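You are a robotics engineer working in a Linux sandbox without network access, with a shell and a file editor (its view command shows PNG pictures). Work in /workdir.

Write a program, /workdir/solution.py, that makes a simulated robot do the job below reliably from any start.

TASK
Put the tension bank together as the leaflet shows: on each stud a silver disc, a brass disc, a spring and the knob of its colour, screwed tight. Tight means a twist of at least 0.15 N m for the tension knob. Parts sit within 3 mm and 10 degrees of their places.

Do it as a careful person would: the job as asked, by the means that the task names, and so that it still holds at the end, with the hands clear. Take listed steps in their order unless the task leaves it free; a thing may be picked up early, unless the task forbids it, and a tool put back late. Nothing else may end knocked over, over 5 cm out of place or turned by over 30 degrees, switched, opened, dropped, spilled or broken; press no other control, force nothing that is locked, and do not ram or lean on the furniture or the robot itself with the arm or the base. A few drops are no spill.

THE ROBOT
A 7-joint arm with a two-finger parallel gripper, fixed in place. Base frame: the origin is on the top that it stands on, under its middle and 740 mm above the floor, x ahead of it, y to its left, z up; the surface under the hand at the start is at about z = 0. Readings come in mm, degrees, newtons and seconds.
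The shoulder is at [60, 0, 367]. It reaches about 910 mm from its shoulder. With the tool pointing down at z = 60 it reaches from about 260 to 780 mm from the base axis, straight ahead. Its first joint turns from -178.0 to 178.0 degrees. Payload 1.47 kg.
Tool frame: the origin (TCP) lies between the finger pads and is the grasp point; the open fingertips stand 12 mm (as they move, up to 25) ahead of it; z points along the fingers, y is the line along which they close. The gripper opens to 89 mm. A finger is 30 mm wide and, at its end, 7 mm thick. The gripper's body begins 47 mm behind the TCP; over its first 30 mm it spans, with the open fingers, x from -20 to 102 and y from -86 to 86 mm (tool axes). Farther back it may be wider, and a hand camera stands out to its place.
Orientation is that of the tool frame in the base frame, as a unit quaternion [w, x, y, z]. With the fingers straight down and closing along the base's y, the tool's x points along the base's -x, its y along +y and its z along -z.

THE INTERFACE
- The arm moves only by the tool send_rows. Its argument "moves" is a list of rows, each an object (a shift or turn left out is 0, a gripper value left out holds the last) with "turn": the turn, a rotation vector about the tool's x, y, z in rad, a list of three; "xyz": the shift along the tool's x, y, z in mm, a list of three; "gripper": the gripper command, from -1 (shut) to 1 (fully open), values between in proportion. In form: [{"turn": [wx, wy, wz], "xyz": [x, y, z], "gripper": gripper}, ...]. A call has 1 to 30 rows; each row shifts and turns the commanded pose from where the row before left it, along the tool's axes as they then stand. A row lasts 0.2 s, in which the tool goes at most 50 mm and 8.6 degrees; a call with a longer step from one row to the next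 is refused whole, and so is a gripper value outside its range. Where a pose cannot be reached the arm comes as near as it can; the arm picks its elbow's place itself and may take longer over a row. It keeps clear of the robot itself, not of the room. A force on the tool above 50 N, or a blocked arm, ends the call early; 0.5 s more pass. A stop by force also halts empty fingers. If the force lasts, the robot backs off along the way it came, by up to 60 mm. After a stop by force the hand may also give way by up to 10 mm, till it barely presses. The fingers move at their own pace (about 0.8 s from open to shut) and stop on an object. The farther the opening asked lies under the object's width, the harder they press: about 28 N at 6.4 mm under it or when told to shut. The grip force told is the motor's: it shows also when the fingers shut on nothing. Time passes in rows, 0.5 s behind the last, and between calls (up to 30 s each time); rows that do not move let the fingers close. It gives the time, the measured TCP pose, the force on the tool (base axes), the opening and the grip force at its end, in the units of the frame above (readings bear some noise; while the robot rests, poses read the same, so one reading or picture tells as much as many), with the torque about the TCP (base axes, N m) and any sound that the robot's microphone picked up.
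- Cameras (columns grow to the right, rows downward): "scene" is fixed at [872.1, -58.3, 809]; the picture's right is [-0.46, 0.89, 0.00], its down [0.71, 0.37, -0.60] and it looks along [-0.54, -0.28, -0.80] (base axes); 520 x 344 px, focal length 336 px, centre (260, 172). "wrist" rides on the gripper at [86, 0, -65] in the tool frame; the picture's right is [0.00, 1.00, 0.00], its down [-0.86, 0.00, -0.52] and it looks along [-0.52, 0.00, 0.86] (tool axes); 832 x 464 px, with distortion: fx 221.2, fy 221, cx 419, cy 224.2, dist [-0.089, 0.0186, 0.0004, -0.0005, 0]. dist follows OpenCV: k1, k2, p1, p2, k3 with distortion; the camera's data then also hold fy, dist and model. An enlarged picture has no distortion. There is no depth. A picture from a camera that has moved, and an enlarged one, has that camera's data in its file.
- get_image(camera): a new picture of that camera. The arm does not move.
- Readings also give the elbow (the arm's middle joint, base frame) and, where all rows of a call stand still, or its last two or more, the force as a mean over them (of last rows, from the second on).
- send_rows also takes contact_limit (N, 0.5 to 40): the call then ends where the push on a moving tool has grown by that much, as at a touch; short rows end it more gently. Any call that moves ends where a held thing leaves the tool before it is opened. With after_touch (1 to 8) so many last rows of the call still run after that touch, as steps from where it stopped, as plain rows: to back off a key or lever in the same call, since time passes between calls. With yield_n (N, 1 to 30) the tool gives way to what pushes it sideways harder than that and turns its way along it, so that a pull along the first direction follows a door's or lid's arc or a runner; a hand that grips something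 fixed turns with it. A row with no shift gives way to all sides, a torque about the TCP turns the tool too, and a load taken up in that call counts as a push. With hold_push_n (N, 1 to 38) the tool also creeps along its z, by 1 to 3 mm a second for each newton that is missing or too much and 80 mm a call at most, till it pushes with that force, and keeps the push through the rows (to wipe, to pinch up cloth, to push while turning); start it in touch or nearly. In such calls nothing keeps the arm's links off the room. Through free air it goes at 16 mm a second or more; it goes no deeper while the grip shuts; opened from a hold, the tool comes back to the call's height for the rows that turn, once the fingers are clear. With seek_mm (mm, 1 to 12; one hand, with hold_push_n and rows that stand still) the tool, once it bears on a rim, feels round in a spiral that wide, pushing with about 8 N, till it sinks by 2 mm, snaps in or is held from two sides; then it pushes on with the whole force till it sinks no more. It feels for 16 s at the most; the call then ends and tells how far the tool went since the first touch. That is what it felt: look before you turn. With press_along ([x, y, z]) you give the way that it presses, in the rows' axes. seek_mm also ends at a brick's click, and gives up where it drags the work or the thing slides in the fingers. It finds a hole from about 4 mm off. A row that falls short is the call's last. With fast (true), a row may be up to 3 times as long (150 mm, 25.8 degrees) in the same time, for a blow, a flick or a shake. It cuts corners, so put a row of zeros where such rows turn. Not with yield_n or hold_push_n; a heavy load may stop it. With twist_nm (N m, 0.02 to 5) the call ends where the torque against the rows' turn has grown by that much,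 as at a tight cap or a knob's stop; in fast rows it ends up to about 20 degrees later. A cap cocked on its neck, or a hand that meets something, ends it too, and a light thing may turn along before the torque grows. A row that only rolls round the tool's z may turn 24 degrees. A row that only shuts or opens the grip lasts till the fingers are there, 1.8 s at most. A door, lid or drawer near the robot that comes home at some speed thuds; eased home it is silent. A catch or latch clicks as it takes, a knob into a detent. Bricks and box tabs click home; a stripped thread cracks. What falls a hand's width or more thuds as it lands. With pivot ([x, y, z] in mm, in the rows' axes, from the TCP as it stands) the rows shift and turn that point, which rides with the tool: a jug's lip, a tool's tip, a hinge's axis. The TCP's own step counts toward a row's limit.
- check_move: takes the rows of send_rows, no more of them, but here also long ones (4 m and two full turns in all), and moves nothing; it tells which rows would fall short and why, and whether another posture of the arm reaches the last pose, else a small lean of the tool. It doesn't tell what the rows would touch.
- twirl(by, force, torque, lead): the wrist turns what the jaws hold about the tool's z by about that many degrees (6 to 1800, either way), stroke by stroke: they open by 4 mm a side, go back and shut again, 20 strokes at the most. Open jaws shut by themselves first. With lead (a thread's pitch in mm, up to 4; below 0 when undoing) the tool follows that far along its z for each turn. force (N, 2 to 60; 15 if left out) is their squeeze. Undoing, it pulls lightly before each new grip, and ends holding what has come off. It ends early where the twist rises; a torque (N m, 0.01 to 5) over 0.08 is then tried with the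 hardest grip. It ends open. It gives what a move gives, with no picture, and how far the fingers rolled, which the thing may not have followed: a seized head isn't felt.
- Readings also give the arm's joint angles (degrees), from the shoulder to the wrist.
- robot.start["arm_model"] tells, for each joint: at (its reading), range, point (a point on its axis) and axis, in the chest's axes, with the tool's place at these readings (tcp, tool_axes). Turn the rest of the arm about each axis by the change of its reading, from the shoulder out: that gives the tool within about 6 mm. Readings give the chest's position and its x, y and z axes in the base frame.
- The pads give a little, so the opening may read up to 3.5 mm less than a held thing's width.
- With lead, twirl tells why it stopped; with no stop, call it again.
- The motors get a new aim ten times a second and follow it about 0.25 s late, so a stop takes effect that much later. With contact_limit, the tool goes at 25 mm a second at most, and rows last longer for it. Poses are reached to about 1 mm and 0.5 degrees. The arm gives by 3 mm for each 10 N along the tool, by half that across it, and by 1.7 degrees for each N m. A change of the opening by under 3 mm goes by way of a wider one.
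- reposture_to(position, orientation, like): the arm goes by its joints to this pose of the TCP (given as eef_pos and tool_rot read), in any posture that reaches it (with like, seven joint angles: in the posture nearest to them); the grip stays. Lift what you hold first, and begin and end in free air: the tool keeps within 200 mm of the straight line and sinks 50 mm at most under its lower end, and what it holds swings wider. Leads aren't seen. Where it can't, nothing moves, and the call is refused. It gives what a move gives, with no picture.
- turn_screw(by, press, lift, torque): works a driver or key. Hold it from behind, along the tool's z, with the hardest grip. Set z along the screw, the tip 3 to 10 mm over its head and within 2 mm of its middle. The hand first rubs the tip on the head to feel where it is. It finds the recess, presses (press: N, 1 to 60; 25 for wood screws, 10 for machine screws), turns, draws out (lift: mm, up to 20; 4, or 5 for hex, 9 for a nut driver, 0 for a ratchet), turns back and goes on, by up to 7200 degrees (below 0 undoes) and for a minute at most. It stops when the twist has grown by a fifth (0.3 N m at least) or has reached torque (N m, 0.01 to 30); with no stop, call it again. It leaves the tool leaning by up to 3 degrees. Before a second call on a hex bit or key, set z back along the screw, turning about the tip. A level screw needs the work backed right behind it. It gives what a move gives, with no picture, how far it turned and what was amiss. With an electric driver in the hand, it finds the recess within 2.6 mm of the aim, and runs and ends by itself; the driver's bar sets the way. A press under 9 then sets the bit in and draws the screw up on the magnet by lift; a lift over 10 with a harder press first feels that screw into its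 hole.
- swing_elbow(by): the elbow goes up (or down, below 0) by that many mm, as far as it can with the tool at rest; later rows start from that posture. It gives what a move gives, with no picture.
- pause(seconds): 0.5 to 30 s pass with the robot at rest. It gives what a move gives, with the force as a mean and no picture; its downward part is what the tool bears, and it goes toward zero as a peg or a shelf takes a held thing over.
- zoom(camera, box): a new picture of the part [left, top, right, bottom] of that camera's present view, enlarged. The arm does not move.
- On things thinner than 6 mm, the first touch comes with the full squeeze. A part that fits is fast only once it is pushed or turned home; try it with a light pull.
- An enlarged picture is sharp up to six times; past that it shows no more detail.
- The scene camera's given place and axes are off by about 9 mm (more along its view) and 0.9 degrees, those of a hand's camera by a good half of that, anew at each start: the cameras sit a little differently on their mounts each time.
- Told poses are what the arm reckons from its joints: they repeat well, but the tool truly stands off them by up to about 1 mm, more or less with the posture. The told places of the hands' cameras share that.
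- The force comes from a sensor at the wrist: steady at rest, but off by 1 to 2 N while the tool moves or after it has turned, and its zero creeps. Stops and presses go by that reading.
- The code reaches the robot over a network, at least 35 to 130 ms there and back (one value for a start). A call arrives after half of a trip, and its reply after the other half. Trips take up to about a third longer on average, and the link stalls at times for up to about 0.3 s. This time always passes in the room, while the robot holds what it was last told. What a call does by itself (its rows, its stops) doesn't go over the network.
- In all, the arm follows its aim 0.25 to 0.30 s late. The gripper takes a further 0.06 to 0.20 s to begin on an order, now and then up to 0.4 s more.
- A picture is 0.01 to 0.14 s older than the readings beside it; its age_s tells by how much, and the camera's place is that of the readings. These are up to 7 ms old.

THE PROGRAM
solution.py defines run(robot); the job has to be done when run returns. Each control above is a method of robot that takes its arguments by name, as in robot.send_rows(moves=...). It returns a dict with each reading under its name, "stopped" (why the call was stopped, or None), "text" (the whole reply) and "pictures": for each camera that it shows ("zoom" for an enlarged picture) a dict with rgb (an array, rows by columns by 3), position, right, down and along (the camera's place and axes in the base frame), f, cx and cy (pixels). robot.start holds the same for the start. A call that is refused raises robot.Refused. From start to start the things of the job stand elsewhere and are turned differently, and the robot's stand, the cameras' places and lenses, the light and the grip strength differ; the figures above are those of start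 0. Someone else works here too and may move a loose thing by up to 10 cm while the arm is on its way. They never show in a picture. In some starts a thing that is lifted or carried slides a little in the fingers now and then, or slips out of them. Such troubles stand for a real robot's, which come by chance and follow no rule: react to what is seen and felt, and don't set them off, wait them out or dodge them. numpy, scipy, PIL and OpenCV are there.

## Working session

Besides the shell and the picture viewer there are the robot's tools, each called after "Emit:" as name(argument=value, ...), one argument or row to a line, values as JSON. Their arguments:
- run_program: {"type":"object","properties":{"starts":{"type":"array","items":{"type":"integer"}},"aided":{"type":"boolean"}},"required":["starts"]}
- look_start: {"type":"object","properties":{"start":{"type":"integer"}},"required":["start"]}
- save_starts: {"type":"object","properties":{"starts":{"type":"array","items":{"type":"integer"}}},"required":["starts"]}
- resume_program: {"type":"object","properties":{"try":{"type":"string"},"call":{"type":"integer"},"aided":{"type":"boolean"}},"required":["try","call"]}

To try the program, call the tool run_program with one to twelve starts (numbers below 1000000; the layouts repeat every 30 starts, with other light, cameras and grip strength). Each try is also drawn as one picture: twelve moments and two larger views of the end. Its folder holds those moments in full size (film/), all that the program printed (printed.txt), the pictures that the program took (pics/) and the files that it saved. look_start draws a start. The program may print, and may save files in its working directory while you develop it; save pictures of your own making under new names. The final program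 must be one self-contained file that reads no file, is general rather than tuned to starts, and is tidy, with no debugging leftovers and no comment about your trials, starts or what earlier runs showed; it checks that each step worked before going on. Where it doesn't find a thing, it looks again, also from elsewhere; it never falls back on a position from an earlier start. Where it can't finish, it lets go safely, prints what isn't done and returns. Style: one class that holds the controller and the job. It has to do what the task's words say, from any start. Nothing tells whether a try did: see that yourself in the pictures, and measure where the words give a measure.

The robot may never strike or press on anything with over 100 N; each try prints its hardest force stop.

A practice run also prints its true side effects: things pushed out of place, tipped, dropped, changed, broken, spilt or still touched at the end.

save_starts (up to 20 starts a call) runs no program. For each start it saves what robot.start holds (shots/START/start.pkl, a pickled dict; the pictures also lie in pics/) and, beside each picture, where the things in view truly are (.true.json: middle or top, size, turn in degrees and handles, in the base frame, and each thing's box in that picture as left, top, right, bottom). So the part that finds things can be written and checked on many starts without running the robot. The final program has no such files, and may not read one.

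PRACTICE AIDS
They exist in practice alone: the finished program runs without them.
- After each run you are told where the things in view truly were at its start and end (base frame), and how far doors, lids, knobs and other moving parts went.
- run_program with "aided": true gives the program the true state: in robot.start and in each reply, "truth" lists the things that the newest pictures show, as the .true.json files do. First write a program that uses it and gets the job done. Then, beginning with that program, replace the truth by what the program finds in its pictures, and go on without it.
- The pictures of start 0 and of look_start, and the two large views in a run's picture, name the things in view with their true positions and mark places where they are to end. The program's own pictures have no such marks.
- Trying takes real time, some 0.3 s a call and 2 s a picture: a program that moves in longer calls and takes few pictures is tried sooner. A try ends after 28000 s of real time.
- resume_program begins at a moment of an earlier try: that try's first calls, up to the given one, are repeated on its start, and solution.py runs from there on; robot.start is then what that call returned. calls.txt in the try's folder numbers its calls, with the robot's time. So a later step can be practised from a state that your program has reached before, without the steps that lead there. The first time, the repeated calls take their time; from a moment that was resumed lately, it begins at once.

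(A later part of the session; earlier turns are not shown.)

```bash
cd /workdir; cat dev/src/c_fit.py dev/src/d_find.py
```

```text
# ---------------------------------------------------------------- outlines

def edge_field(rgb, sigma):
    """Edges as complex numbers: size near 1 on any clear edge, angle twice that of its normal."""
    logs = blur(np.log(rgb + 12), sigma)
    slope = (cv2.Sobel(logs, -1, 1, 0) + 1j * cv2.Sobel(logs, -1, 0, 1)) * (sigma / 8)
    field = np.mean(slope ** 2, -1)
    size = np.abs(field).astype(np.float32)
    return (field / (cv2.dilate(size, disc(int(2 * sigma) + 1)) + 0.02 ** 2)).astype(np.complex64)


def blur_field(field, sigma):
    return blur(field.real, sigma) + 1j * blur(field.imag, sigma)


def likeness(rgb, kind):
    """A map that is higher on a part of this kind than round it; silver has no such look."""
    if kind == "silver":
        return None
    if kind == "spring":
        return -brightness(rgb)
    return 2 * colour_strength(tint(rgb), kind)


def close_up(view, centre, kind, scale=3.0, half=34):
    """A small picture aimed at a point, with a coarse and a fine map of what outlines show."""
    distance = np.linalg.norm(centre - view.origin)
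    along = (centre - view.origin) / distance
    right = unit(np.cross(view.axes[:, 1], along))
    axes = np.column_stack([right, np.cross(along, right), along])
    steps = np.arange(-half * scale, half * scale + 1) / scale
    rgb, clear = resample(view, level_grid(steps, steps, distance) @ axes.T + view.origin)
    grain = max(1.0, 0.6 * scale * distance / view.focal[0])
    edges, look = edge_field(rgb, grain), likeness(rgb, kind)
    if look is not None:
        look = cv2.morphologyEx(blur(look, 0.7), cv2.MORPH_CLOSE, disc(int(1.3 * scale)))
    levels = [Record(edges=1.8 * blur_field(edges, 0.8 * scale), reach=1.8 * scale,
                     look=None if look is None else blur(look, 0.8 * scale)),
              Record(edges=edges, reach=max(0.5 * scale, grain), look=look)]
    return Record(rgb=rgb, clear=clear, levels=levels, origin=view.origin, axes=axes, dist=None,
                  focal=scale * distance, middle=half * scale)


def outline(shape, centres, axes, eye, count=36):
    """Points, tangents and lengths along the edges that parts show to an eye, and which of
    them lie on the silhouette. Hidden points have no length."""
    sight = eye - centres
    height = dot(sight, axes)
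    aside = sight - height * axes + 1e-3
    spread = np.linalg.norm(aside, axis=-1, keepdims=True)
    frames = np.stack([aside / spread, np.cross(axes, aside / spread), axes], 1)
    profile = np.array(shape.profile, float)
    normals = unit(np.diff(profile, axis=0)) @ [[0, -1], [1, 0]]
    turn = np.linspace(0, 2 * np.pi, count, endpoint=False) + np.zeros_like(height)
    cos, sin = np.cos(turn), np.sin(turn)
    facing = [n[0] * (spread * cos - r) + n[1] * (height - h) > 0 for n, (r, h) in zip(normals, profile)]
    pieces, step = [], 2 * np.pi * shape.radius / count
    for (r, h), below, above in zip(profile, facing[:1] + facing, facing + facing[-1:]):
        pieces.append(([r * cos, r * sin, h + 0 * cos], [-step * sin, step * cos, 0 * cos],
                       below | above, below ^ above))
    (r0, h0), (r1, h1), normal = profile[-3], profile[-2], normals[-2]
    graze = (r0 - normal[1] * (height - h0) / normal[0]) / spread
    share = np.tile((np.arange(6) + 0.5) / 6, 2)
    cos = np.clip(graze, -1, 1) + 0 * share
    sin = np.sqrt(1 - cos ** 2) * np.repeat([1, -1], 6)
    r, h, shown = r0 + share * (r1 - r0), h0 + share * (h1 - h0), np.abs(cos) < 1
    pieces.append(([r * cos, r * sin, h + 0 * cos],
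                   [(r1 - r0) / 6 * cos, (r1 - r0) / 6 * sin, (h1 - h0) / 6 + 0 * cos], shown, shown))
    points, tangents, shown, silhouette = (np.concatenate(column, -1) for column in zip(*pieces))
    return (np.moveaxis(points, 0, -1) @ frames + centres[:, None],
            np.moveaxis(tangents, 0, -1) @ frames, shown, silhouette)


def pick_pixels(image, pixels):
    """Values of an image at pixels given as complex numbers."""
    columns, rows = pixels.real.astype(np.float32), pixels.imag.astype(np.float32)
    if np.iscomplexobj(image):
        return pick_pixels(image.real, pixels) + 1j * pick_pixels(image.imag, pixels)
    return cv2.remap(np.ascontiguousarray(image, np.float32), columns, rows, cv2.INTER_LINEAR)


def agreement(patch, level, shape, centres, axes):
    """How well a close-up bears out each of many placings of a part, from 0 to about 1."""
    points, tangents, shown, silhouette = outline(shape, centres, axes, patch.origin)
    pixels, ends, middles = (project(patch, p) @ [1, 1j] for p in (points, points + tangents, centres))
    length = np.abs(ends - pixels) * shown + 1e-6
    normals = 1j * (ends - pixels) / (np.abs(ends - pixels) + 1e-6)
    weight = length * pick_pixels(patch.clear, pixels)
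    maps = patch.levels[level]

    def mean(values, chosen):
        seen = np.sum(weight * chosen, 1)
        return np.sum(weight * chosen * values, 1) / np.maximum(seen, 0.55 * np.sum(length * chosen, 1))

    score = mean((pick_pixels(maps.edges, pixels) * np.conj(normals) ** 2).real, shown)
    if maps.look is None:
        return score
    outward = maps.reach * normals * np.sign(((pixels - middles[:, None]) * np.conj(normals)).real)
    contrast = pick_pixels(maps.look, pixels - outward) - pick_pixels(maps.look, pixels + outward)
    return 0.6 * score + 0.4 * mean(np.tanh(contrast / 0.7), silhouette)


def refine(rate, mean, spread, rounds=10, crowd=160):
    """Climb to a high rating by drawing round the best guesses so far."""
    random = np.random.default_rng(0)
    mean, scatter = np.array(mean, float), np.diag(np.square(spread)).astype(float)
    for _ in range(rounds):
        guesses = random.multivariate_normal(mean, scatter, crowd)
        guesses[0] = mean
        best = guesses[np.argsort(-rate(guesses))[:crowd // 8]]
        scatter = 0.3 * scatter + 0.7 * (best - mean).T @ (best - mean) / len(best)
        mean = best.mean(0)
    return mean, float(rate(mean[None])[0])


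def new_part(kind, centre, axis, score):
    return Record(kind=kind, centre=centre, axis=axis, score=score, sure=False, tries=0, failed_headings=[])


def fit_part(patches, kind, centre, axis, shift, lean, trust=0.0):
    """The placing of a part near a guess that best suits the close-ups.

    shift (x, y, z) and lean tell how far off the guess may be, trust what leaving it costs."""
    sideways = square_to(axis)
    spread = np.array([*shift, np.radians(lean), np.radians(lean)]) + 1e-4

    def placings(changes):
        return centre + changes[:, :3], unit(axis + changes[:, 3:] @ sideways)

    def rate(changes, level):
        scores = [agreement(patch, level, SHAPES[kind], *placings(changes)) for patch in patches]
        strays = (changes / spread) ** 2
        return np.mean(scores, 0) - trust * np.log1p(strays).sum(1) - 0.02 * np.maximum(strays[:, 3:].sum(1) - 7, 0)

    rough, _ = refine(lambda changes: rate(changes, 0), np.zeros(5), spread, rounds=6)
    fine, score = refine(lambda changes: rate(changes, 1), rough, np.minimum(spread, [.6, .6, 1, .08, .08]))
    centres, axes = placings(fine[None])
    return new_part(kind, centres[0], axes[0], score)


def directions(kind):
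    """Ways that a resting part's axis may point: straight up, straight down, and rings between."""
    leans = [22, 55, 125, 158] if kind in DISCS else [28, 60, 90, 105, 148]
    tilts, turns = np.radians(table_of(leans, np.arange(0, 360, 22.5)))
    return np.vstack([UP, -UP, np.column_stack([np.sin(tilts) * np.cos(turns), np.sin(tilts) * np.sin(turns),
                                                np.cos(tilts)])])


def stands_above(shape, axes):
    """How high a part's middle is over its lowest point."""
    radii, heights = np.array(shape.profile, float).T
    upness = axes[..., 2:]
    return np.max(radii * np.sqrt(np.maximum(1 - upness ** 2, 0)) - heights * upness, -1)


def locate(views, kind, near, floor, slack=4.0, toward=None):
    """The place and axis of a part that the first view shows near a point, however it lies;
    with toward, its axis is known to point to that side."""
    shape, eye = SHAPES[kind], views[0].origin
    patches = [close_up(view, near, kind) for view in views]
    shifts = np.column_stack(table_of(np.arange(-slack, slack + 1, 2), np.arange(-slack, slack + 1, 2), [0]))
    seeds = []
    for axis in directions(kind):
        if toward is not None and axis @ toward < 0.1:
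            continue
        height = floor + stands_above(shape, axis)
        centres = eye + (near - eye) * (height - eye[2]) / (near[2] - eye[2]) + shifts
        scores = np.mean([agreement(p, 0, shape, centres, np.tile(axis, (len(shifts), 1))) for p in patches], 0)
        seeds.append((scores.max(), centres[scores.argmax()], axis))

    def edge_on(axis, limit):
        return kind in DISCS and abs(axis[2]) < 0.85 and abs(axis @ unit(views[-1].origin - near)) < limit

    level, aslant = [], []
    for _, centre, axis in sorted(seeds, key=lambda seed: -seed[0]):
        if abs(axis[2]) == 1:
            level.append((centre, axis))
        elif len(aslant) < 4 and not edge_on(axis, 0.7) and all(angle_between(axis, a) > 35 for _, a in aslant):
            aslant.append((centre, axis))
    rise, level_lean, bonus = (3, 3, 0.03) if len(views) > 1 else (0, 0, 0.08)
    fits = [fit_part(patches, kind, centre, axis, (1.5, 1.5, rise), level_lean if abs(axis[2]) == 1 else 9, 0.004)
            for centre, axis in level + aslant]
    return max(fits, key=lambda fit: fit.score - edge_on(fit.axis, 0.5)
               + bonus * (abs(fit.axis[2]) > 0.98) * (0.7 + 0.3 * fit.axis[2]))


def looks_yellow(view, centre):
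    """Whether a disc is of brass, which keeps some of its colour even in a glare."""
    tints = tint(close_up(view, centre, "silver", scale=1.0, half=9).rgb)
    return np.median((tints * np.exp(-1j * np.radians(HUES["brass"]))).real) > 0.09


def side_up(view, part):
    """A disc's axis, pointed by the face that a view shows: the shading of a dome curves, that of a flat does not."""
    facing = part.axis * np.sign(part.axis @ (view.origin - part.centre))
    steps = np.arange(-17, 17.1, 0.5)
    grid = level_grid(steps, steps, 2.0)
    rgb, clear = resample(view, grid @ np.vstack([square_to(facing), facing]) + part.centre)
    face = np.abs(np.linalg.norm(grid[..., :2], axis=-1) - 9.75) < 3.25
    slopes = np.stack(np.gradient(blur(brightness(rgb), 2), 0.5), -1)[face & clear]
    if len(slopes) < 100:
        return part.axis
    curving = np.median(np.linalg.norm(slopes - np.median(slopes, 0), axis=1))
    upside_down = curving < 0.018 if part.kind == "silver" else curving > 0.04
    return -facing if upside_down else facing


def likely_spots(rgb, clear):
    """Kind and pixel of what looks like a part in a plan view of 1 mm to the pixel."""
    tints = tint(rgb)
    spots = []
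    for name in COLOURS:
        strength = np.clip(colour_strength(tints, name) - 0.13, 0, 0.25) * clear
        spots += [(name, peak) for peak in peaks(blur(strength, 7), 0.06, 14)]
    offsets = level_grid(np.arange(-22.0, 23), np.arange(-22.0, 23), 0.0) @ [1, 1j, 0]
    ring = np.exp(-(np.abs(offsets) - SILVER.radius) ** 2 / 2)
    ring = ring / ring.sum() * np.exp(2j * np.angle(offsets))
    edges = edge_field(rgb, 1.3) * clear
    rims = cv2.filter2D(edges.real, -1, ring.real) + cv2.filter2D(edges.imag, -1, ring.imag)
    rims /= np.maximum(cv2.filter2D(clear.astype(np.float32), -1, np.abs(ring)), 0.55)
    spots += [("silver", peak) for peak in peaks(rims, 0.26, 14)]
    background = cv2.medianBlur(np.clip(rgb.mean(-1), 0, 255).astype(np.uint8), 61)
    dark = np.clip(np.log(background + 6.0) - brightness(rgb), 0, 1) * clear * (np.abs(tints) < 0.35)
    dark = cv2.morphologyEx(cv2.morphologyEx(dark, cv2.MORPH_CLOSE, disc(4)), cv2.MORPH_OPEN, disc(5))
    return spots + [("spring", peak) for peak in peaks(blur(dark, 5), 0.4, 12)]


def masked(view, outlines):
    """The view without what lies within the given sets of points."""
    clear = view.clear.copy()
    for points in outlines:
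        if ((points - view.origin) @ view.axes)[:, 2].min() > 5:
            pixels = np.clip(project(view, points), -9999, 9999).round().astype(np.int32)
            cv2.fillConvexPoly(clear, cv2.convexHull(pixels), 0.0)
    return Record(**{**vars(view), "clear": clear})


def without_labels(view, bank):
    """The view without the bank's labels, but with whatever lies on them."""
    clear, tints = view.clear.copy(), tint(view.rgb)
    for label, name in zip(LABELS, COLOURS):
        around = masked(view, [to_room(bank, label + box_points((-17, 17, -9, 9, 0, 1), 40))]).clear == 0
        coloured = cv2.dilate((colour_strength(tints, name) > 0.1).astype(np.uint8), disc(2)) > 0
        clear[around & coloured] = 0
    return Record(**{**vars(view), "clear": clear})
```

```bash
cd /workdir; cat dev/src/e_class.py
```

```text
class Setback(RuntimeError):
    """A step did not work out; it may be tried again."""


class Missing(Setback):
    """A part is nowhere to be seen."""


class TensionBank:
    """The controller and the job."""

    def __init__(self, robot):
        self.robot = robot
        self.reply = robot.start
        self.arm = robot.start["arm_model"]
        self.adopt_reading()
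        self.opening = robot.start["gripper_width"]
        camera = view_of(robot.start["pictures"]["wrist"])
        self.camera_origin = (camera.origin - self.aim) @ self.aim_axes
        self.camera_axes = self.aim_axes.T @ camera.axes
        self.lens = Record(focal=camera.focal, middle=camera.middle, size=camera.rgb.shape[1::-1])
        self.white = np.ones(3, np.float32)
        self.board = self.bank = None
        self.leaflet = Record(origin=np.array([0.0, 150.0, 0.0]), yaw=0.0, lean=27.0, width=620.0)
        self.parts = []
        self.stacks = [[] for _ in STUD_X]
        self.held = None
        self.spoilt_places = []

    # ------------------------------------------------------------ the work place

    def stud(self, index, height):
        return to_room(self.bank, [STUD_X[index], 0, height])

    def stack_top(self, index):
        return max(map(top_of, self.stacks[index]), default=PLATE_TOP)

    def ground(self, points):
        """Height of the table, the mat or the plate under points."""
        return np.max([box[5] * (box_distance(to_frame(frame, points) * [1, 1, 0], box) < 1.0)
                       for frame, box in ((self.board, MAT), (self.bank, PLATE))], 0)

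    def support(self, kind, point):
        """Height of what a part at this point would rest on."""
        for index in range(len(STUD_X)):
            if np.linalg.norm((point - self.stud(index, 0))[:2]) < 6:
                return max(self.stack_top(index), THREAD_START if kind in COLOURS else 0)
        on_peg = np.linalg.norm((to_frame(self.board, point) - PEGS)[:, :2], axis=1).min() < 9
        return PEG_TOP if on_peg and kind in DISCS else float(self.ground(point))

    def furniture_distance(self, points):
        """Distance from the leaflet, the wall and its shelves, and the robot's own stand."""
        local = to_frame(self.board, points)
        sheet = (local - self.leaflet.origin) @ leaning(self.leaflet.yaw, self.leaflet.lean)
        half = self.leaflet.width / 2
        mirrored = np.abs(local) * [1, 0, 0] + local * [0, 1, 1]
        posts = [np.maximum(np.linalg.norm(points[..., :2] - place, axis=-1) - radius, points[..., 2] - top)
                 for place, radius, top in ROBOT_POSTS]
        return np.min([box_distance(sheet, (-half, half, 0, 300, 0, LEAFLET_LENGTH)) - 4,
                       box_distance(mirrored, SHELF), box_distance(local, WALL),
                       box_distance(points, ROBOT_STAND), *posts], 0)

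    def uprights(self, skip):
        """x, y, radius and top of the small things, but for the part or the stack's stud to skip."""
        things = [(*peg[:2], 9, 21) for peg in to_room(self.board, PEGS)]
        things += [(*guide[:2], 6, 38) for guide in to_room(self.bank, GUIDES)]
        for index, stack in enumerate(self.stacks):
            place = self.stud(index, 0)[:2]
            things += [(*place, SHAPES[kind].radius + 1.5, top_of(kind)) for kind in stack]
            if skip is not stack:
                things.append((*place, 8, STUD_TOP + 3))
        for part in self.parts:
            shape = SHAPES[part.kind]
            if part is not skip:
                level = abs(part.axis[2]) > 0.95
                things.append((*part.centre[:2], shape.radius + (2 if level else 4),
                               part.centre[2] + 2 + (shape.half if level else shape.radius)))
        return np.array(things, float)

    def distance(self, points, skip=None):
        """Distance from the furniture and, for points that are low, from the work and the table."""
        distances = self.furniture_distance(points)
        near = points[..., 2] < top_of("red") + ARM_RADIUS
        low, things = points[near], self.uprights(skip)
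        aside = np.linalg.norm(low[:, None, :2] - things[:, :2], axis=-1) - things[:, 2]
        small = np.maximum(aside, low[:, 2:] - things[:, 3]).min(1)
        flat = np.min([box_distance(to_frame(self.board, low), MAT),
                       box_distance(to_frame(self.bank, low), PLATE), low[:, 2]], 0)
        distances[near] = np.min([distances[near], small, flat - 1.0], 0)
        return distances

    def hand_clearance(self, ats, axes, narrow, wide, skip=None):
        """Least distance of the hand from the things round it, over places and axes of the tool."""
        boxes = hand_boxes(narrow, wide)
        across, sides, rises = table_of(np.arange(-15, 16, 5), [-1, 1], [5, 12, 20, 30])
        flanks = [across, sides * (wide / 2 + np.maximum(7 + 0.6 * rises, 13)), fingertip(wide) - rises]
        tips = np.vstack([np.column_stack(flanks), *(box_points(box, 5) for box in boxes[:2])])
        rest = np.vstack([box_points(box, 9 if k < 4 else 16) for k, box in enumerate(boxes[2:])])
        margins = np.r_[np.zeros(len(tips)), np.full(len(rest), 2.0)]
        hand = np.vstack([tips, rest]) @ axes.swapaxes(1, 2) + ats[:, None]
        return (self.distance(hand, skip) - margins).min()

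    def clearance(self, poses, narrow, wide, skip=None):
        poses = np.atleast_2d(poses)
        return self.hand_clearance(poses[:, :3], tool_axes(poses[:, 3], poses[:, 4]), narrow, wide, skip)

    def arm_clearance(self, joints):
        return self.distance(arm_balls(self.arm, joints)).min(1) - ARM_RADIUS

    def workable(self, poses):
        """Which poses the arm can take, and rise from to the height at which it travels."""
        joints, reached = postures_for(self.arm, np.vstack([poses, aloft(poses)]))
        return (reached & (self.arm_clearance(joints) > 0)).reshape(2, -1).all(0)

    # ------------------------------------------------------------ moving

    def adopt_reading(self):
        """Take the tool's pose as read for the pose that the next rows start from."""
        self.aim, self.aim_axes = tool_reading(self.reply)
        closing, camera = self.aim_axes[:, 1], self.aim_axes[:, 0]
        angles = np.arctan2([closing[0], camera[2]], [-closing[1], -self.aim_axes[2, 2]])
        self.pose = np.r_[self.aim, np.degrees(angles)]

    def rows_through(self, poses):
        rows, at, axes = [], self.aim, self.aim_axes
        for pose in poses:
            next_axes = tool_axes(*pose[3:])
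            rows.append({"xyz": ((pose[:3] - at) @ axes).tolist(),
                         "turn": Rotation.from_matrix(axes.T @ next_axes).as_rotvec().tolist()})
            at, axes = pose[:3], next_axes
        return rows

    def move(self, goal, step=40.0, touch=None):
        """Go straight to a pose. With touch, tell whether the way was free of contact."""
        poses = between(self.pose, goal, step)
        limit = {} if touch is None else {"contact_limit": touch}
        for first in range(0, len(poses), 28):
            share = poses[first:first + 28]
            self.reply = self.robot.send_rows(moves=self.rows_through(share) + [{}], **limit)
            at, axes = tool_reading(self.reply)
            stopped = self.reply["stopped"]
            hindered = any(words in self.reply["text"] for words in ("out of reach", "leant on"))
            if stopped or hindered or np.linalg.norm(at - share[-1, :3]) > 4:
                self.adopt_reading()
                if touch is not None and stopped and "force on the tool changed" in stopped:
                    return False
                raise Setback(f"a move ended early ({stopped or 'it was hindered'})")
            self.pose = share[-1]
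            wanted = tool_axes(*self.pose[3:])
            error = Rotation.from_matrix(wanted.T @ axes).as_rotvec()
            self.aim = self.pose[:3] + 0.3 * (at - self.pose[:3])
            self.aim_axes = wanted @ Rotation.from_rotvec(0.3 * error).as_matrix()
        return True

    def set_opening(self, width):
        self.opening = width
        self.reply = self.robot.send_rows(moves=[{"gripper": float(np.clip(width / 44.5 - 1, -1, 1))}])
        return self.reply["gripper_width"]

    def rise(self):
        if self.pose[2] < TRAVEL_HEIGHT - 3:
            self.move(aloft(self.pose))

    def route(self, goal, opening):
        """Poses and postures of a clear way by the joints to over a pose, or None."""
        first, last = self.pose.copy(), aloft(goal)
        for pose in (first, last):
            pose[3] = bearing(pose) + wrap(pose[3] - bearing(pose))
        front = to_room(self.board, [0, -60, 190])
        ways = [[last], [raised((first + last) / 2, 40), last], [np.r_[front, bearing(front), 0], last],
                [np.r_[front, first[3:]], np.r_[front, last[3:]], last], np.linspace(first, last, 4)[1:]]

        def room(joints):
            return min(self.hand_clearance(*arm_chain(self.arm, joints)[2:], opening, opening),
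                       self.arm_clearance(joints).min())

        present = np.array([self.reply["joint angles"]], float)
        needed = min(room(present), 1) - 1
        for way in ways:
            postures, reached = postures_for(self.arm, np.array(way))
            corners = np.vstack([present, postures])
            if reached.all() and all(room(np.linspace(a, b, int(np.abs(b - a).max() / 4) + 4)) >= needed
                                     for a, b in zip(corners, corners[1:])):
                return list(zip(way, postures))
        return None

    def travel(self, goal, opening):
        """Go up, across by the joints and down to a pose; tell whether there was a way."""
        self.rise()
        way = self.route(goal, opening)
        if way is None:
            return False
        for pose, posture in way:
            x, y, z, w = Rotation.from_matrix(tool_axes(*pose[3:])).as_quat().tolist()
            try:
                self.reply = self.robot.reposture_to(position=pose[:3].tolist(), orientation=[w, x, y, z],
                                                     like=posture.tolist())
            except self.robot.Refused:
                return False
            self.adopt_reading()
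            if self.reply["stopped"]:
                raise Setback(f"a move ended early ({self.reply['stopped']})")
        if goal[2] < self.pose[2] - 3:
            if not self.in_reach(goal):
                return False
            self.move(goal)
        return True

    def in_reach(self, goal):
        """Whether the robot finds the straight way from here to a pose in its reach."""
        rows = self.rows_through(between(self.pose, goal, 20.0))
        return "every row is in reach" in self.robot.check_move(moves=rows)["text"]

    # ------------------------------------------------------------ looking

    def look(self, centre=None, half=45.0):
        """A picture from the hand camera; with a centre, enlarged to show that much round it."""
        at, axes = tool_reading(self.reply)
        origin, camera_axes = at + axes @ self.camera_origin, axes @ self.camera_axes
        if centre is None:
            picture = self.robot.get_image(camera="wrist")["pictures"]["wrist"]
        else:
            local = (centre - origin) @ camera_axes
            size = np.array(self.lens.size, float)
            rows = 2 * half * self.lens.focal[0] * np.linalg.norm(local) / local[2] ** 2
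            extent = size * np.clip(rows / size[1], 1 / 6, 1)
            middle = local[:2] / local[2] * self.lens.focal + self.lens.middle
            corner = np.clip(middle - extent / 2, 0, size - extent)
            box = [int(value) for value in (*corner, *(corner + extent))]
            picture = self.robot.zoom(camera="wrist", box=box)["pictures"]["zoom"]
        view = view_of(picture)
        view.rgb /= self.white
        view.origin, view.axes, view.tool = origin, camera_axes, (at, axes)
        width = self.reply["gripper_width"]
        return masked(view, [box_points(box, 10) @ axes.T + at for box in hand_boxes(width - 1, width + 2)[:7]])

    def face(self, point, distance, twist=0.0, tilt=5.0):
        """Bring the hand camera to look at a point, as nearly in the wished way as can be."""
        twists, tilts, extra = table_of(np.arange(-180, 180, 15), np.arange(-30, 61, 10), [0, 50])
        cost = (twists / 50) ** 2 + (tilts / 15) ** 2 + extra / 25
        sight = np.array([-np.sin(np.radians(12)), 0, np.cos(np.radians(12))])
        poses = poses_with(self.camera_origin + (distance + extra)[:, None] * sight, point,
                           bearing(point) + twist + twists, tilt + tilts)
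        usable = self.workable(poses) & (poses[:, 2] > 95) & (poses[:, 4] < 66)
        width = max(self.opening, self.reply["gripper_width"])
        poses = poses[usable][np.argsort(cost[usable])]
        clear = (pose for pose in poses if self.clearance(pose, width, width) > 5)
        if not any(self.travel(pose, width) for pose in islice(clear, 12)):
            raise Setback("found no pose to look from")

    def find_bank(self):
        """Find the bank roughly: from where the hand is, from the scene camera, then by looking round."""
        def views():
            yield view_of(self.robot.start["pictures"]["wrist"])
            yield view_of(self.robot.start["pictures"]["scene"])
            side = bearing(self.pose)
            drawn_in = SHOULDER + turned(side) @ [330, 0, -60]
            self.move(np.r_[drawn_in, self.pose[3:]])
            yield view_of(self.robot.get_image(camera="scene")["pictures"]["scene"])
            for twist in np.copysign(1, wrap(self.pose[3] - side)) * np.array([120, 60, 0, -60, -120]):
                self.move(np.r_[drawn_in, side + twist, 15])
                yield self.look()

        self.board = self.bank = next(filter(None, map(spot_bank, views())), None)
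        if self.bank is None:
            raise Setback("did not find the bank")

    def calibrate(self):
        """Measure the bank's place, the hand camera's mount and its white from the labels."""
        self.face(to_room(self.bank, LABELS.mean(0)), 260)
        view = self.look()
        self.board = self.bank = rough = spot_bank(view) or self.bank
        plate = resample(view, to_room(rough, level_grid(np.arange(-110, 110), np.arange(-18, 30), PLATE_TOP)))[0]
        white = np.median(plate.reshape(-1, 3), 0) * self.white
        self.white = (white / white.mean()).astype(np.float32)
        views = []
        for x, twist, tilt, distance in ((0, 0, 0, 240), (-110, -100, 5, 170), (110, -60, 5, 170), (0, 0, 25, 170),
                                         (0, 0, -20, 170), (-110, 60, 5, 170), (110, 100, 5, 170)):
            self.face(to_room(rough, LABELS.mean(0) + [x, 0, 0]), distance, twist, tilt)
            views.append(self.look())
        for slack in (5.5, 2.5):
            count, error = self.fit_mount(views, slack)
        if count < 12 or error > 0.6:
            raise Setback("the sightings of the labels are too few, or disagree")

    def fit_mount(self, views, slack):
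        """Correct the camera's mount and the bank's place; return the number of sightings and their misfit."""
        sightings = []
        for view in views:
            at, axes = view.tool
            view.origin, view.axes = at + axes @ self.camera_origin, axes @ self.camera_axes
            sightings += [(at, axes, unit(seen - view.origin) @ view.axes, LABELS[k])
                          for k, seen in spot_labels(view, self.bank, slack).items()]
        if len(sightings) < 6:
            raise Setback("did not see enough of the bank's labels")
        ats, axes, rays, labels = map(np.array, zip(*sightings))

        def corrected(change):
            return (self.camera_origin + change[:3],
                    self.camera_axes @ Rotation.from_rotvec(change[3:6], degrees=True).as_matrix(),
                    Record(origin=self.bank.origin + [*change[6:8], 0], yaw=self.bank.yaw + change[8]))

        def misfit(change):
            camera_origin, camera_axes, bank = corrected(change)
            eyes, sights = ats + axes @ camera_origin, (axes @ (rays @ camera_axes.T)[..., None])[..., 0]
            hits = eyes + sights * (PLATE_TOP - eyes[:, 2:]) / sights[:, 2:]
            return np.r_[(hits - to_room(bank, labels))[:, :2].ravel(), 0.02 * change[:3], 0.2 * change[3:6]]

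        solution = least_squares(misfit, np.zeros(9), loss="soft_l1", f_scale=0.4)
        self.camera_origin, self.camera_axes, self.bank = corrected(solution.x)
        self.board = self.bank
        return len(sightings), np.median(np.abs(solution.fun))

    def follow_bank(self, view, index, slack=1.2):
        """Bring the place of the bank, which lies loose, up to date; tell whether a label shows."""
        seen = spot_labels(view, self.bank, slack)
        if seen:
            yaw = self.bank.yaw
            if len(seen) > 1:
                turn = wrap(direction(seen[max(seen)] - seen[min(seen)]) - yaw)
                yaw += turn if abs(turn) > 0.8 / (max(seen) - min(seen)) else 0.0
            origins = [point - turned(yaw) @ LABELS[k] for k, point in seen.items()]
            weights = [0.25 ** abs(k - index) for k in seen]
            self.bank = Record(origin=np.average(origins, 0, weights), yaw=yaw)
        return bool(seen)

    def refind_bank(self, index):
        """Go and look at the labels, for when they do not show from over a stud."""
        for distance, twist in ((190, 0), (280, 45), (280, -45)):
            self.face(to_room(self.bank, LABELS[index]), distance, twist, tilt=-10)
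            rough = spot_bank(self.look())
            if rough and np.abs(to_room(rough, LABELS) - to_room(self.bank, LABELS)).max() > 6:
                self.bank = rough
            elif self.follow_bank(self.look(to_room(self.bank, LABELS[index]), 80), index, slack=2.0):
                return
        raise Setback("cannot see where the bank is")
```

```bash
cd /workdir; sed -n 1,290p dev/src/f_job.py
```

```text
    def measure_leaflet(self):
        """Narrow the room kept free for the leaflet to where its edges are seen."""
        middle = to_room(self.board, [0, 220, 120])
        self.face(middle, 380, wrap(self.board.yaw + 90 - bearing(middle)), tilt=50)
        view = self.look()
        fine = edge_field(view.rgb, 1.0) * view.clear
        share = (np.arange(30) + 0.5) / 30
        corners = np.array([[-1, 0, 0], [1, 0, 0], [1, 0, 1], [-1, 0, 1]]) * [LEAFLET_WIDTH / 2, 0, LEAFLET_LENGTH]
        sides = np.roll(corners, -1, 0) - corners
        border = (corners[:, None] + share[:, None] * sides[:, None]).reshape(-1, 3)
        ahead = border + np.repeat(unit(sides), len(share), 0)

        def rate(guesses, edges):
            axes = leaning(guesses[:, 2], guesses[:, 3]).swapaxes(1, 2)
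            origins = (guesses[:, :3] * [1, 1, 0])[:, None]
            pixels, ends = (project(view, to_room(self.board, p @ axes + origins)) @ [1, 1j] for p in (border, ahead))
            normals = 1j * (ends - pixels) / np.abs(ends - pixels)
            return (pick_pixels(edges, pixels) * np.conj(normals) ** 2).real.mean(1)

        guesses = np.column_stack(table_of(np.arange(-100, 101, 5), np.arange(145, 176, 5), np.arange(-4, 5, 2), [28]))
        fits = [refine(lambda guesses: rate(guesses, fine), guess, (3, 3, 1, 1))
                for guess in guesses[np.argsort(-rate(guesses, blur_field(fine, 2.5)))[:8]]]
        (x, y, yaw, lean), score = max(fits, key=lambda fit: fit[1])
        if score > 0.4:
            self.leaflet = Record(origin=np.array([x, y, 0]), yaw=yaw, lean=lean, width=LEAFLET_WIDTH)

    def identify(self, view, kind, near):
        """The part that a view shows near a point, if any; brass and yellow look alike from afar."""
        kinds = ("brass", "yellow") if kind in ("brass", "yellow") else (kind,)
        part = max((locate([view], k, near, self.support(k, near)) for k in kinds),
                   key=lambda fit: fit.score - self.all_mounted(fit.kind))
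        if kind == "silver" and looks_yellow(view, part.centre):
            return self.identify(view, "brass", near)
        least = SHAPES[part.kind].least_score + (0.08 if kind == "silver" and abs(part.axis[2]) < 0.95 else 0)
        return part if part.score > least and not self.all_mounted(part.kind) else None

    def all_mounted(self, kind):
        return sum(kind in stack for stack in self.stacks) == (1 if kind in COLOURS else len(STUD_X))

    def notice(self, view):
        """Add the loose parts that a view shows to those known."""
        stacked = [drum_points(self.stud(index, 0), SHAPES[kind].radius + 2, SHAPES[kind].seat, top_of(kind) + 1)
                   for index, stack in enumerate(self.stacks) for kind in stack]
        bare = masked(without_labels(view, self.bank), stacked)
        for grid in (to_room(self.bank, level_grid(np.arange(-160.0, 160), np.arange(-70.0, 70), PLATE_TOP + 6)),
                     to_room(self.board, level_grid(np.arange(-470.0, 470), np.arange(-390.0, 340), PEG_TOP + 1))):
            inside = cv2.erode(resample(view, grid)[1].astype(np.uint8), disc(6)) > 0
            for kind, pixel in likely_spots(*resample(bare, grid)):
                point = grid[pixel]
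                sight = np.linspace(point, view.origin, 40)[:-2]
                if (inside[pixel] and point[2] - self.ground(point) < 20 and not self.parts_near(point, 17)
                        and unit(view.origin - point)[2] > 0.62 and self.furniture_distance(sight).min() > 4):
                    part = self.identify(bare, kind, point)
                    if part and not self.parts_near(part.centre, 15):
                        self.parts.append(part)

    def parts_near(self, point, distance):
        return [part for part in self.parts if np.linalg.norm((part.centre - point)[:2]) < distance]

    def forget(self, part):
        self.parts = [other for other in self.parts if other is not part]

    def loose(self, kind):
        """The known loose parts of a kind, and those that may turn out to be so from nearer by."""
        twin = {"brass": "yellow", "yellow": "brass"}.get(kind)
        return [part for part in self.parts if part.kind == kind or (part.kind == twin and not part.sure)]

    def scan(self, point, distance=300, twist=0.0, half=None):
        """Look for loose parts round a point; with half, in an enlarged picture."""
        point = point * [1, 1, 0] + self.ground(point) * UP
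        try:
            self.face(point, distance, twist, tilt=10)
        except Setback:
            return
        self.notice(self.look() if half is None else self.look(point, half))

    def survey(self):
        for x, y in ((-260, 110), (0, 20), (260, 110), (250, -190), (0, -190), (-250, -190)):
            self.scan(to_room(self.board, [x, y, 0]))

    def feel_stack(self, kind, index):
        """Feel whether one more part has fallen on to a stud; if so, it counts as loose."""
        gap, half = 11.0, SHAPES[kind].half
        place = self.stud(index, self.stack_top(index) + 2.5)
        pose = np.r_[place + fingertip(gap) * UP, bearing(place), 0]
        self.set_opening(gap)
        if self.travel(aloft(pose), gap) and not self.move(pose, step=4, touch=4):
            centre = self.stud(index, self.support(kind, place) + half)
            if self.pose[2] - fingertip(gap) < centre[2] + half + 4:
                self.parts.append(new_part(kind, centre, UP, 1.0))
        self.rise()
        self.set_opening(50)

    def search(self, kind, where):
        """Look for one more part of a kind: round a point, on the bank, then all over the table."""
        studs = sorted(range(len(STUD_X)), key=lambda index: np.linalg.norm(self.stud(index, 0) - where))
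        places = [to_room(self.board, [x, y, 0]) for y in (0, -200, 180) for x in (0, -180, 180, 340, -340)]
        places.sort(key=lambda place: np.linalg.norm(place - where))
        steps = [partial(self.scan, where, 260)]
        steps += [partial(self.scan, self.stud(index, 0), 190, half=75) for index in studs]
        steps += [partial(self.feel_stack, kind, index) for index in studs]
        steps += [partial(self.scan, place, 220, 40 * (k % 3 - 1)) for k, place in enumerate(places)]
        known = len(self.loose(kind))
        for step in steps:
            step()
            if len(self.loose(kind)) > known:
                return

    def choose(self, kind):
        """The best loose part of a kind. One that lies on the bank is in the way, so it comes first."""
        if not self.loose(kind):
            self.search(kind, self.bank.origin)
        if not self.loose(kind):
            raise Missing(f"found no loose {NAMES[kind]}")
        return max(self.loose(kind), key=lambda part: part.score - 0.1 * part.tries + 0.1 * part.axis[2]
                   + (part.kind == kind) * 0.5 + (self.ground(part.centre) == PLATE_TOP))

    def examine(self, part):
        """Look at a part from above, else aslant, and bring what is known of it up to date; return that view."""
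        for twist, tilt in ((0, 5), (40, -20)):
            self.face(part.centre, 175, twist, tilt)
            view = self.look(part.centre, 60)
            seen = self.identify(view, part.kind, part.centre)
            if seen:
                part.kind, part.centre, part.axis, part.sure = seen.kind, seen.centre, seen.axis, True
                self.notice(view)
                self.settle(part, 12.0)
                return view
        self.forget(part)
        self.notice(view)
        self.scan(part.centre, 260)
        for again in self.parts_near(part.centre, 15):
            again.tries = part.tries + 6
        raise Setback(f"a {NAMES[part.kind]} is not where it was")

    def settle(self, part, doubt):
        """Stand a nearly level part level on its support, if that is within doubt of its measured height."""
        if abs(part.axis[2]) > np.cos(np.radians(11)):
            part.axis = UP * np.sign(part.axis[2])
            height = self.support(part.kind, part.centre) + SHAPES[part.kind].half
            if abs(height - part.centre[2]) < doubt:
                part.centre = np.array([*part.centre[:2], height])
                return True
        return False

    # ------------------------------------------------------------ picking up

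    def grasp_poses(self, part):
        """Poses in which the pads would close on a part, the best first. The hand likes to stay as it is
        turned. A grasp that is askew to the part's axis comes last: it only serves to fetch the part."""
        shape, side = SHAPES[part.kind], bearing(part.centre)
        width, point = 2 * shape.radius, part.centre + shape.grip * part.axis
        turns = np.column_stack(table_of(np.arange(-150, 151, 5), np.arange(-35, 66, 5)))
        turns = np.vstack([[wrap(self.pose[3] - side), self.pose[4]], turns])
        workable = self.workable(poses_with([0, 0, fingertip(width) - 6], point, side + turns[:, 0], turns[:, 1]))
        choices, shifts, depths = table_of(np.flatnonzero(workable), [0, -5, 5, -8, 8, -11, 11, -13, 13],
                                           [7, 6, 4.5, 3, 2, 1])
        twists, tilts = turns[choices.astype(int)].T
        pads = np.column_stack([shifts, 0 * shifts, fingertip(width) - depths])
        poses = poses_with(pads, point, side + twists, tilts)
        held_axes = part.axis @ tool_axes(side + twists, tilts)
        askew, gaps, uprights = np.abs(held_axes[:, 1]), self.floor_gaps(poses, width), upright_tilt(held_axes)
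        cost = (((tilts - 3) / 22) ** 2 + np.minimum(((uprights - 3) / 25) ** 2, 4)
                + np.maximum(np.abs(uprights - 12) - 48, 0) / 1.5
                + (twists / 90) ** 2 * (1 + (tilts / 20) ** 2) + (shifts / 10) ** 4 + np.abs(shifts) / 10
                + 0.15 * (7 - depths) ** 2 + 1.5 * (choices > 0) + 2 * (gaps < 1.2)
                + np.where(askew < SQUARE, (askew / 0.1) ** 2, 90 + 20 * askew))
        for heading in part.failed_headings:
            cost += 6 * np.cos(np.radians(poses[:, 3] - heading)) ** 8
        usable = (gaps > 0.3) & ((askew < 0.45) | (part.kind not in DISCS))
        return poses[usable][np.argsort(cost[usable])]

    def floor_gaps(self, poses, width):
        """How far the fingertips are over what lies under them."""
        ends = np.column_stack(table_of([-15, 0, 15], np.outer([-1, 1], [width / 2, width / 2 + 13]), fingertip(width)))
        ends = ends @ tool_axes(poses[:, 3], poses[:, 4]).swapaxes(1, 2) + poses[:, None, :3]
        return np.min(ends[..., 2] - self.ground(ends), 1)

    def grasps(self, part):
        """Grasps that leave the hand room, as (pose, opening); roomy ones first."""
        poses, width = self.grasp_poses(part), 2 * SHAPES[part.kind].radius
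        for spare, margin, among, count in ((18, 4, 60, 20), (18, 0, 600, 80), (10, 0, len(poses), 1500)):
            ranks = np.unique(np.geomspace(1, max(among, 1), count).astype(int)) - 1
            for pose in poses[ranks[ranks < len(poses)]]:
                way = np.linspace(raised(pose, 0.8), aloft(pose), 5)
                if (self.clearance(way[0], width, width + spare + 2 * margin, part) >= 0
                        and self.clearance(way, width, width + spare, part) >= 0):
                    yield pose, width + spare

    def approach(self, part):
        """Choose a grasp and wait just over it; return it, and whether that took a move."""
        for pose, opening in islice(self.grasps(part), 12):
            if opening != self.opening:
                self.set_opening(opening)
            over = raised(pose, 38)
            if np.linalg.norm((over - self.pose)[:3]) < 12 and np.abs(wrap(over - self.pose)[3:]).max() < 1.5:
                if self.in_reach(pose):
                    return pose, False
            elif self.travel(aloft(pose), opening) and self.in_reach(pose):
                self.move(over)
                return pose, True
        raise Setback(f"found no way to take a {NAMES[part.kind]}")

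    def pick(self, part, kind):
        """Take up a part, if it proves to be of the kind wanted."""
        part.tries += 1
        from_above = self.examine(part)
        if part.kind != kind:
            raise Setback(f"what looked like a {NAMES[kind]} is a {NAMES[part.kind]}")
        if kind in DISCS:
            part.axis = side_up(from_above, part)
        pose, moved = self.approach(part)
        for _ in range(4):
            view = self.look(part.centre, 40)
            seen = locate([view, from_above], kind, part.centre, self.support(kind, part.centre), slack=6,
                          toward=part.axis if kind in DISCS else None)
            if seen.score < SHAPES[kind].least_score - 0.05:
                raise Setback(f"a {NAMES[kind]} has moved")
            part.centre, part.axis = seen.centre, seen.axis
            if self.settle(part, 5.0):
                seen = fit_part([close_up(view, part.centre, kind)], kind, part.centre, part.axis, (1.5, 1.5, 0), 0)
                part.centre = seen.centre
            pose, moved = self.approach(part)
            if not moved:
                break
        self.close_on(part, pose)

    def close_on(self, part, pose):
        """Go down to a grasp and shut the fingers; for a flat part, first feel for what it lies on."""
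        opening, full = self.opening, 2 * SHAPES[part.kind].radius
        extra = 5 if self.floor_gaps(pose[None], full)[0] < 1.5 else 0
        part.failed_headings.append(pose[3])
        self.move(raised(pose, 24))
        if not self.move(raised(pose, -extra), step=2, touch=4) and self.pose[2] > pose[2] + 2.5:
            raise Setback(f"a finger touched something on the way down to a {NAMES[part.kind]}")
        width = self.set_opening(0)
        at, axes = tool_reading(self.reply)
        axis = part.axis @ axes
        square = abs(axis[1]) < SQUARE + 0.02
        if not (full - 3 if square and part.kind != "spring" else 12) < width < full + (2 if square else 5):
            self.set_opening(opening)
            raise Setback(f"the fingers did not close across a {NAMES[part.kind]}")
        self.forget(part)
        self.held = Record(kind=part.kind, width=width, centre=(part.centre - at) @ axes * [1, 0, 1],
                           axis=unit(axis * [1, not square, 1]))
        self.move(raised(self.pose, 8), step=4)

    # ------------------------------------------------------------ putting down

    def holds(self):
        return self.held is not None and self.reply["gripper_width"] > self.held.width - 6

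    def check_hold(self):
        if not self.holds():
            raise Setback(f"a {NAMES[self.held.kind]} slipped out")

    def study_hold(self, view):
        """Measure how the part lies in the fingers; it may have slid down or swung between them."""
        held, (at, axes) = self.held, view.tool
        patch = close_up(view, at + axes @ held.centre, held.kind)
        patch.origin, patch.axes = (patch.origin - at) @ axes, axes.T @ patch.axes
        fits = []
        for slide, swing in zip(*table_of([0, 3, 6], [0, -25, 25, -50, 50])):
            axis = Rotation.from_euler("y", swing, degrees=True).apply(held.axis)
            shift, lean, doubt = ((2, 0.5, 2), 8, 0.1) if swing else ((0.6, 0.4, 1.5), 1.5, 0.004 * slide)
            fits.append(fit_part([patch], held.kind, held.centre - slide * UP @ axes, axis, shift, lean, trust=0.012))
            fits[-1].score -= doubt
        best = max(fits, key=lambda fit: fit.score)
        if best.score < SHAPES[held.kind].least_score - 0.12:
            raise Setback(f"cannot see how a {NAMES[held.kind]} lies in the fingers")
        held.centre, held.axis = best.centre, best.axis

    def over_stud(self, index, foot, heading, tilt):
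        """The pose in which the held part's foot is at a height on a stud's line."""
        middle = self.stud(index, foot + SHAPES[self.held.kind].half)
        return poses_with(self.held.centre, middle, [heading], [tilt])[0]

    def release_height(self, index, heading, tilt):
        """The lowest that the held part can be brought on a stud with room to open the fingers."""
        held = self.held
        lowest = THREAD_START + 1 if held.kind in COLOURS else SHAPES[held.kind].seat + 1.5
        for foot in np.arange(lowest, THREAD_START + 2.1, 1.0):
            pose = self.over_stud(index, foot, heading, tilt)
            if self.clearance(pose, held.width, held.width + 14, self.stacks[index]) >= 0:
                return foot
        return None

    def carry_to_stud(self, index):
        """Hold the part upright over a stud; tell whether that can be done."""
```

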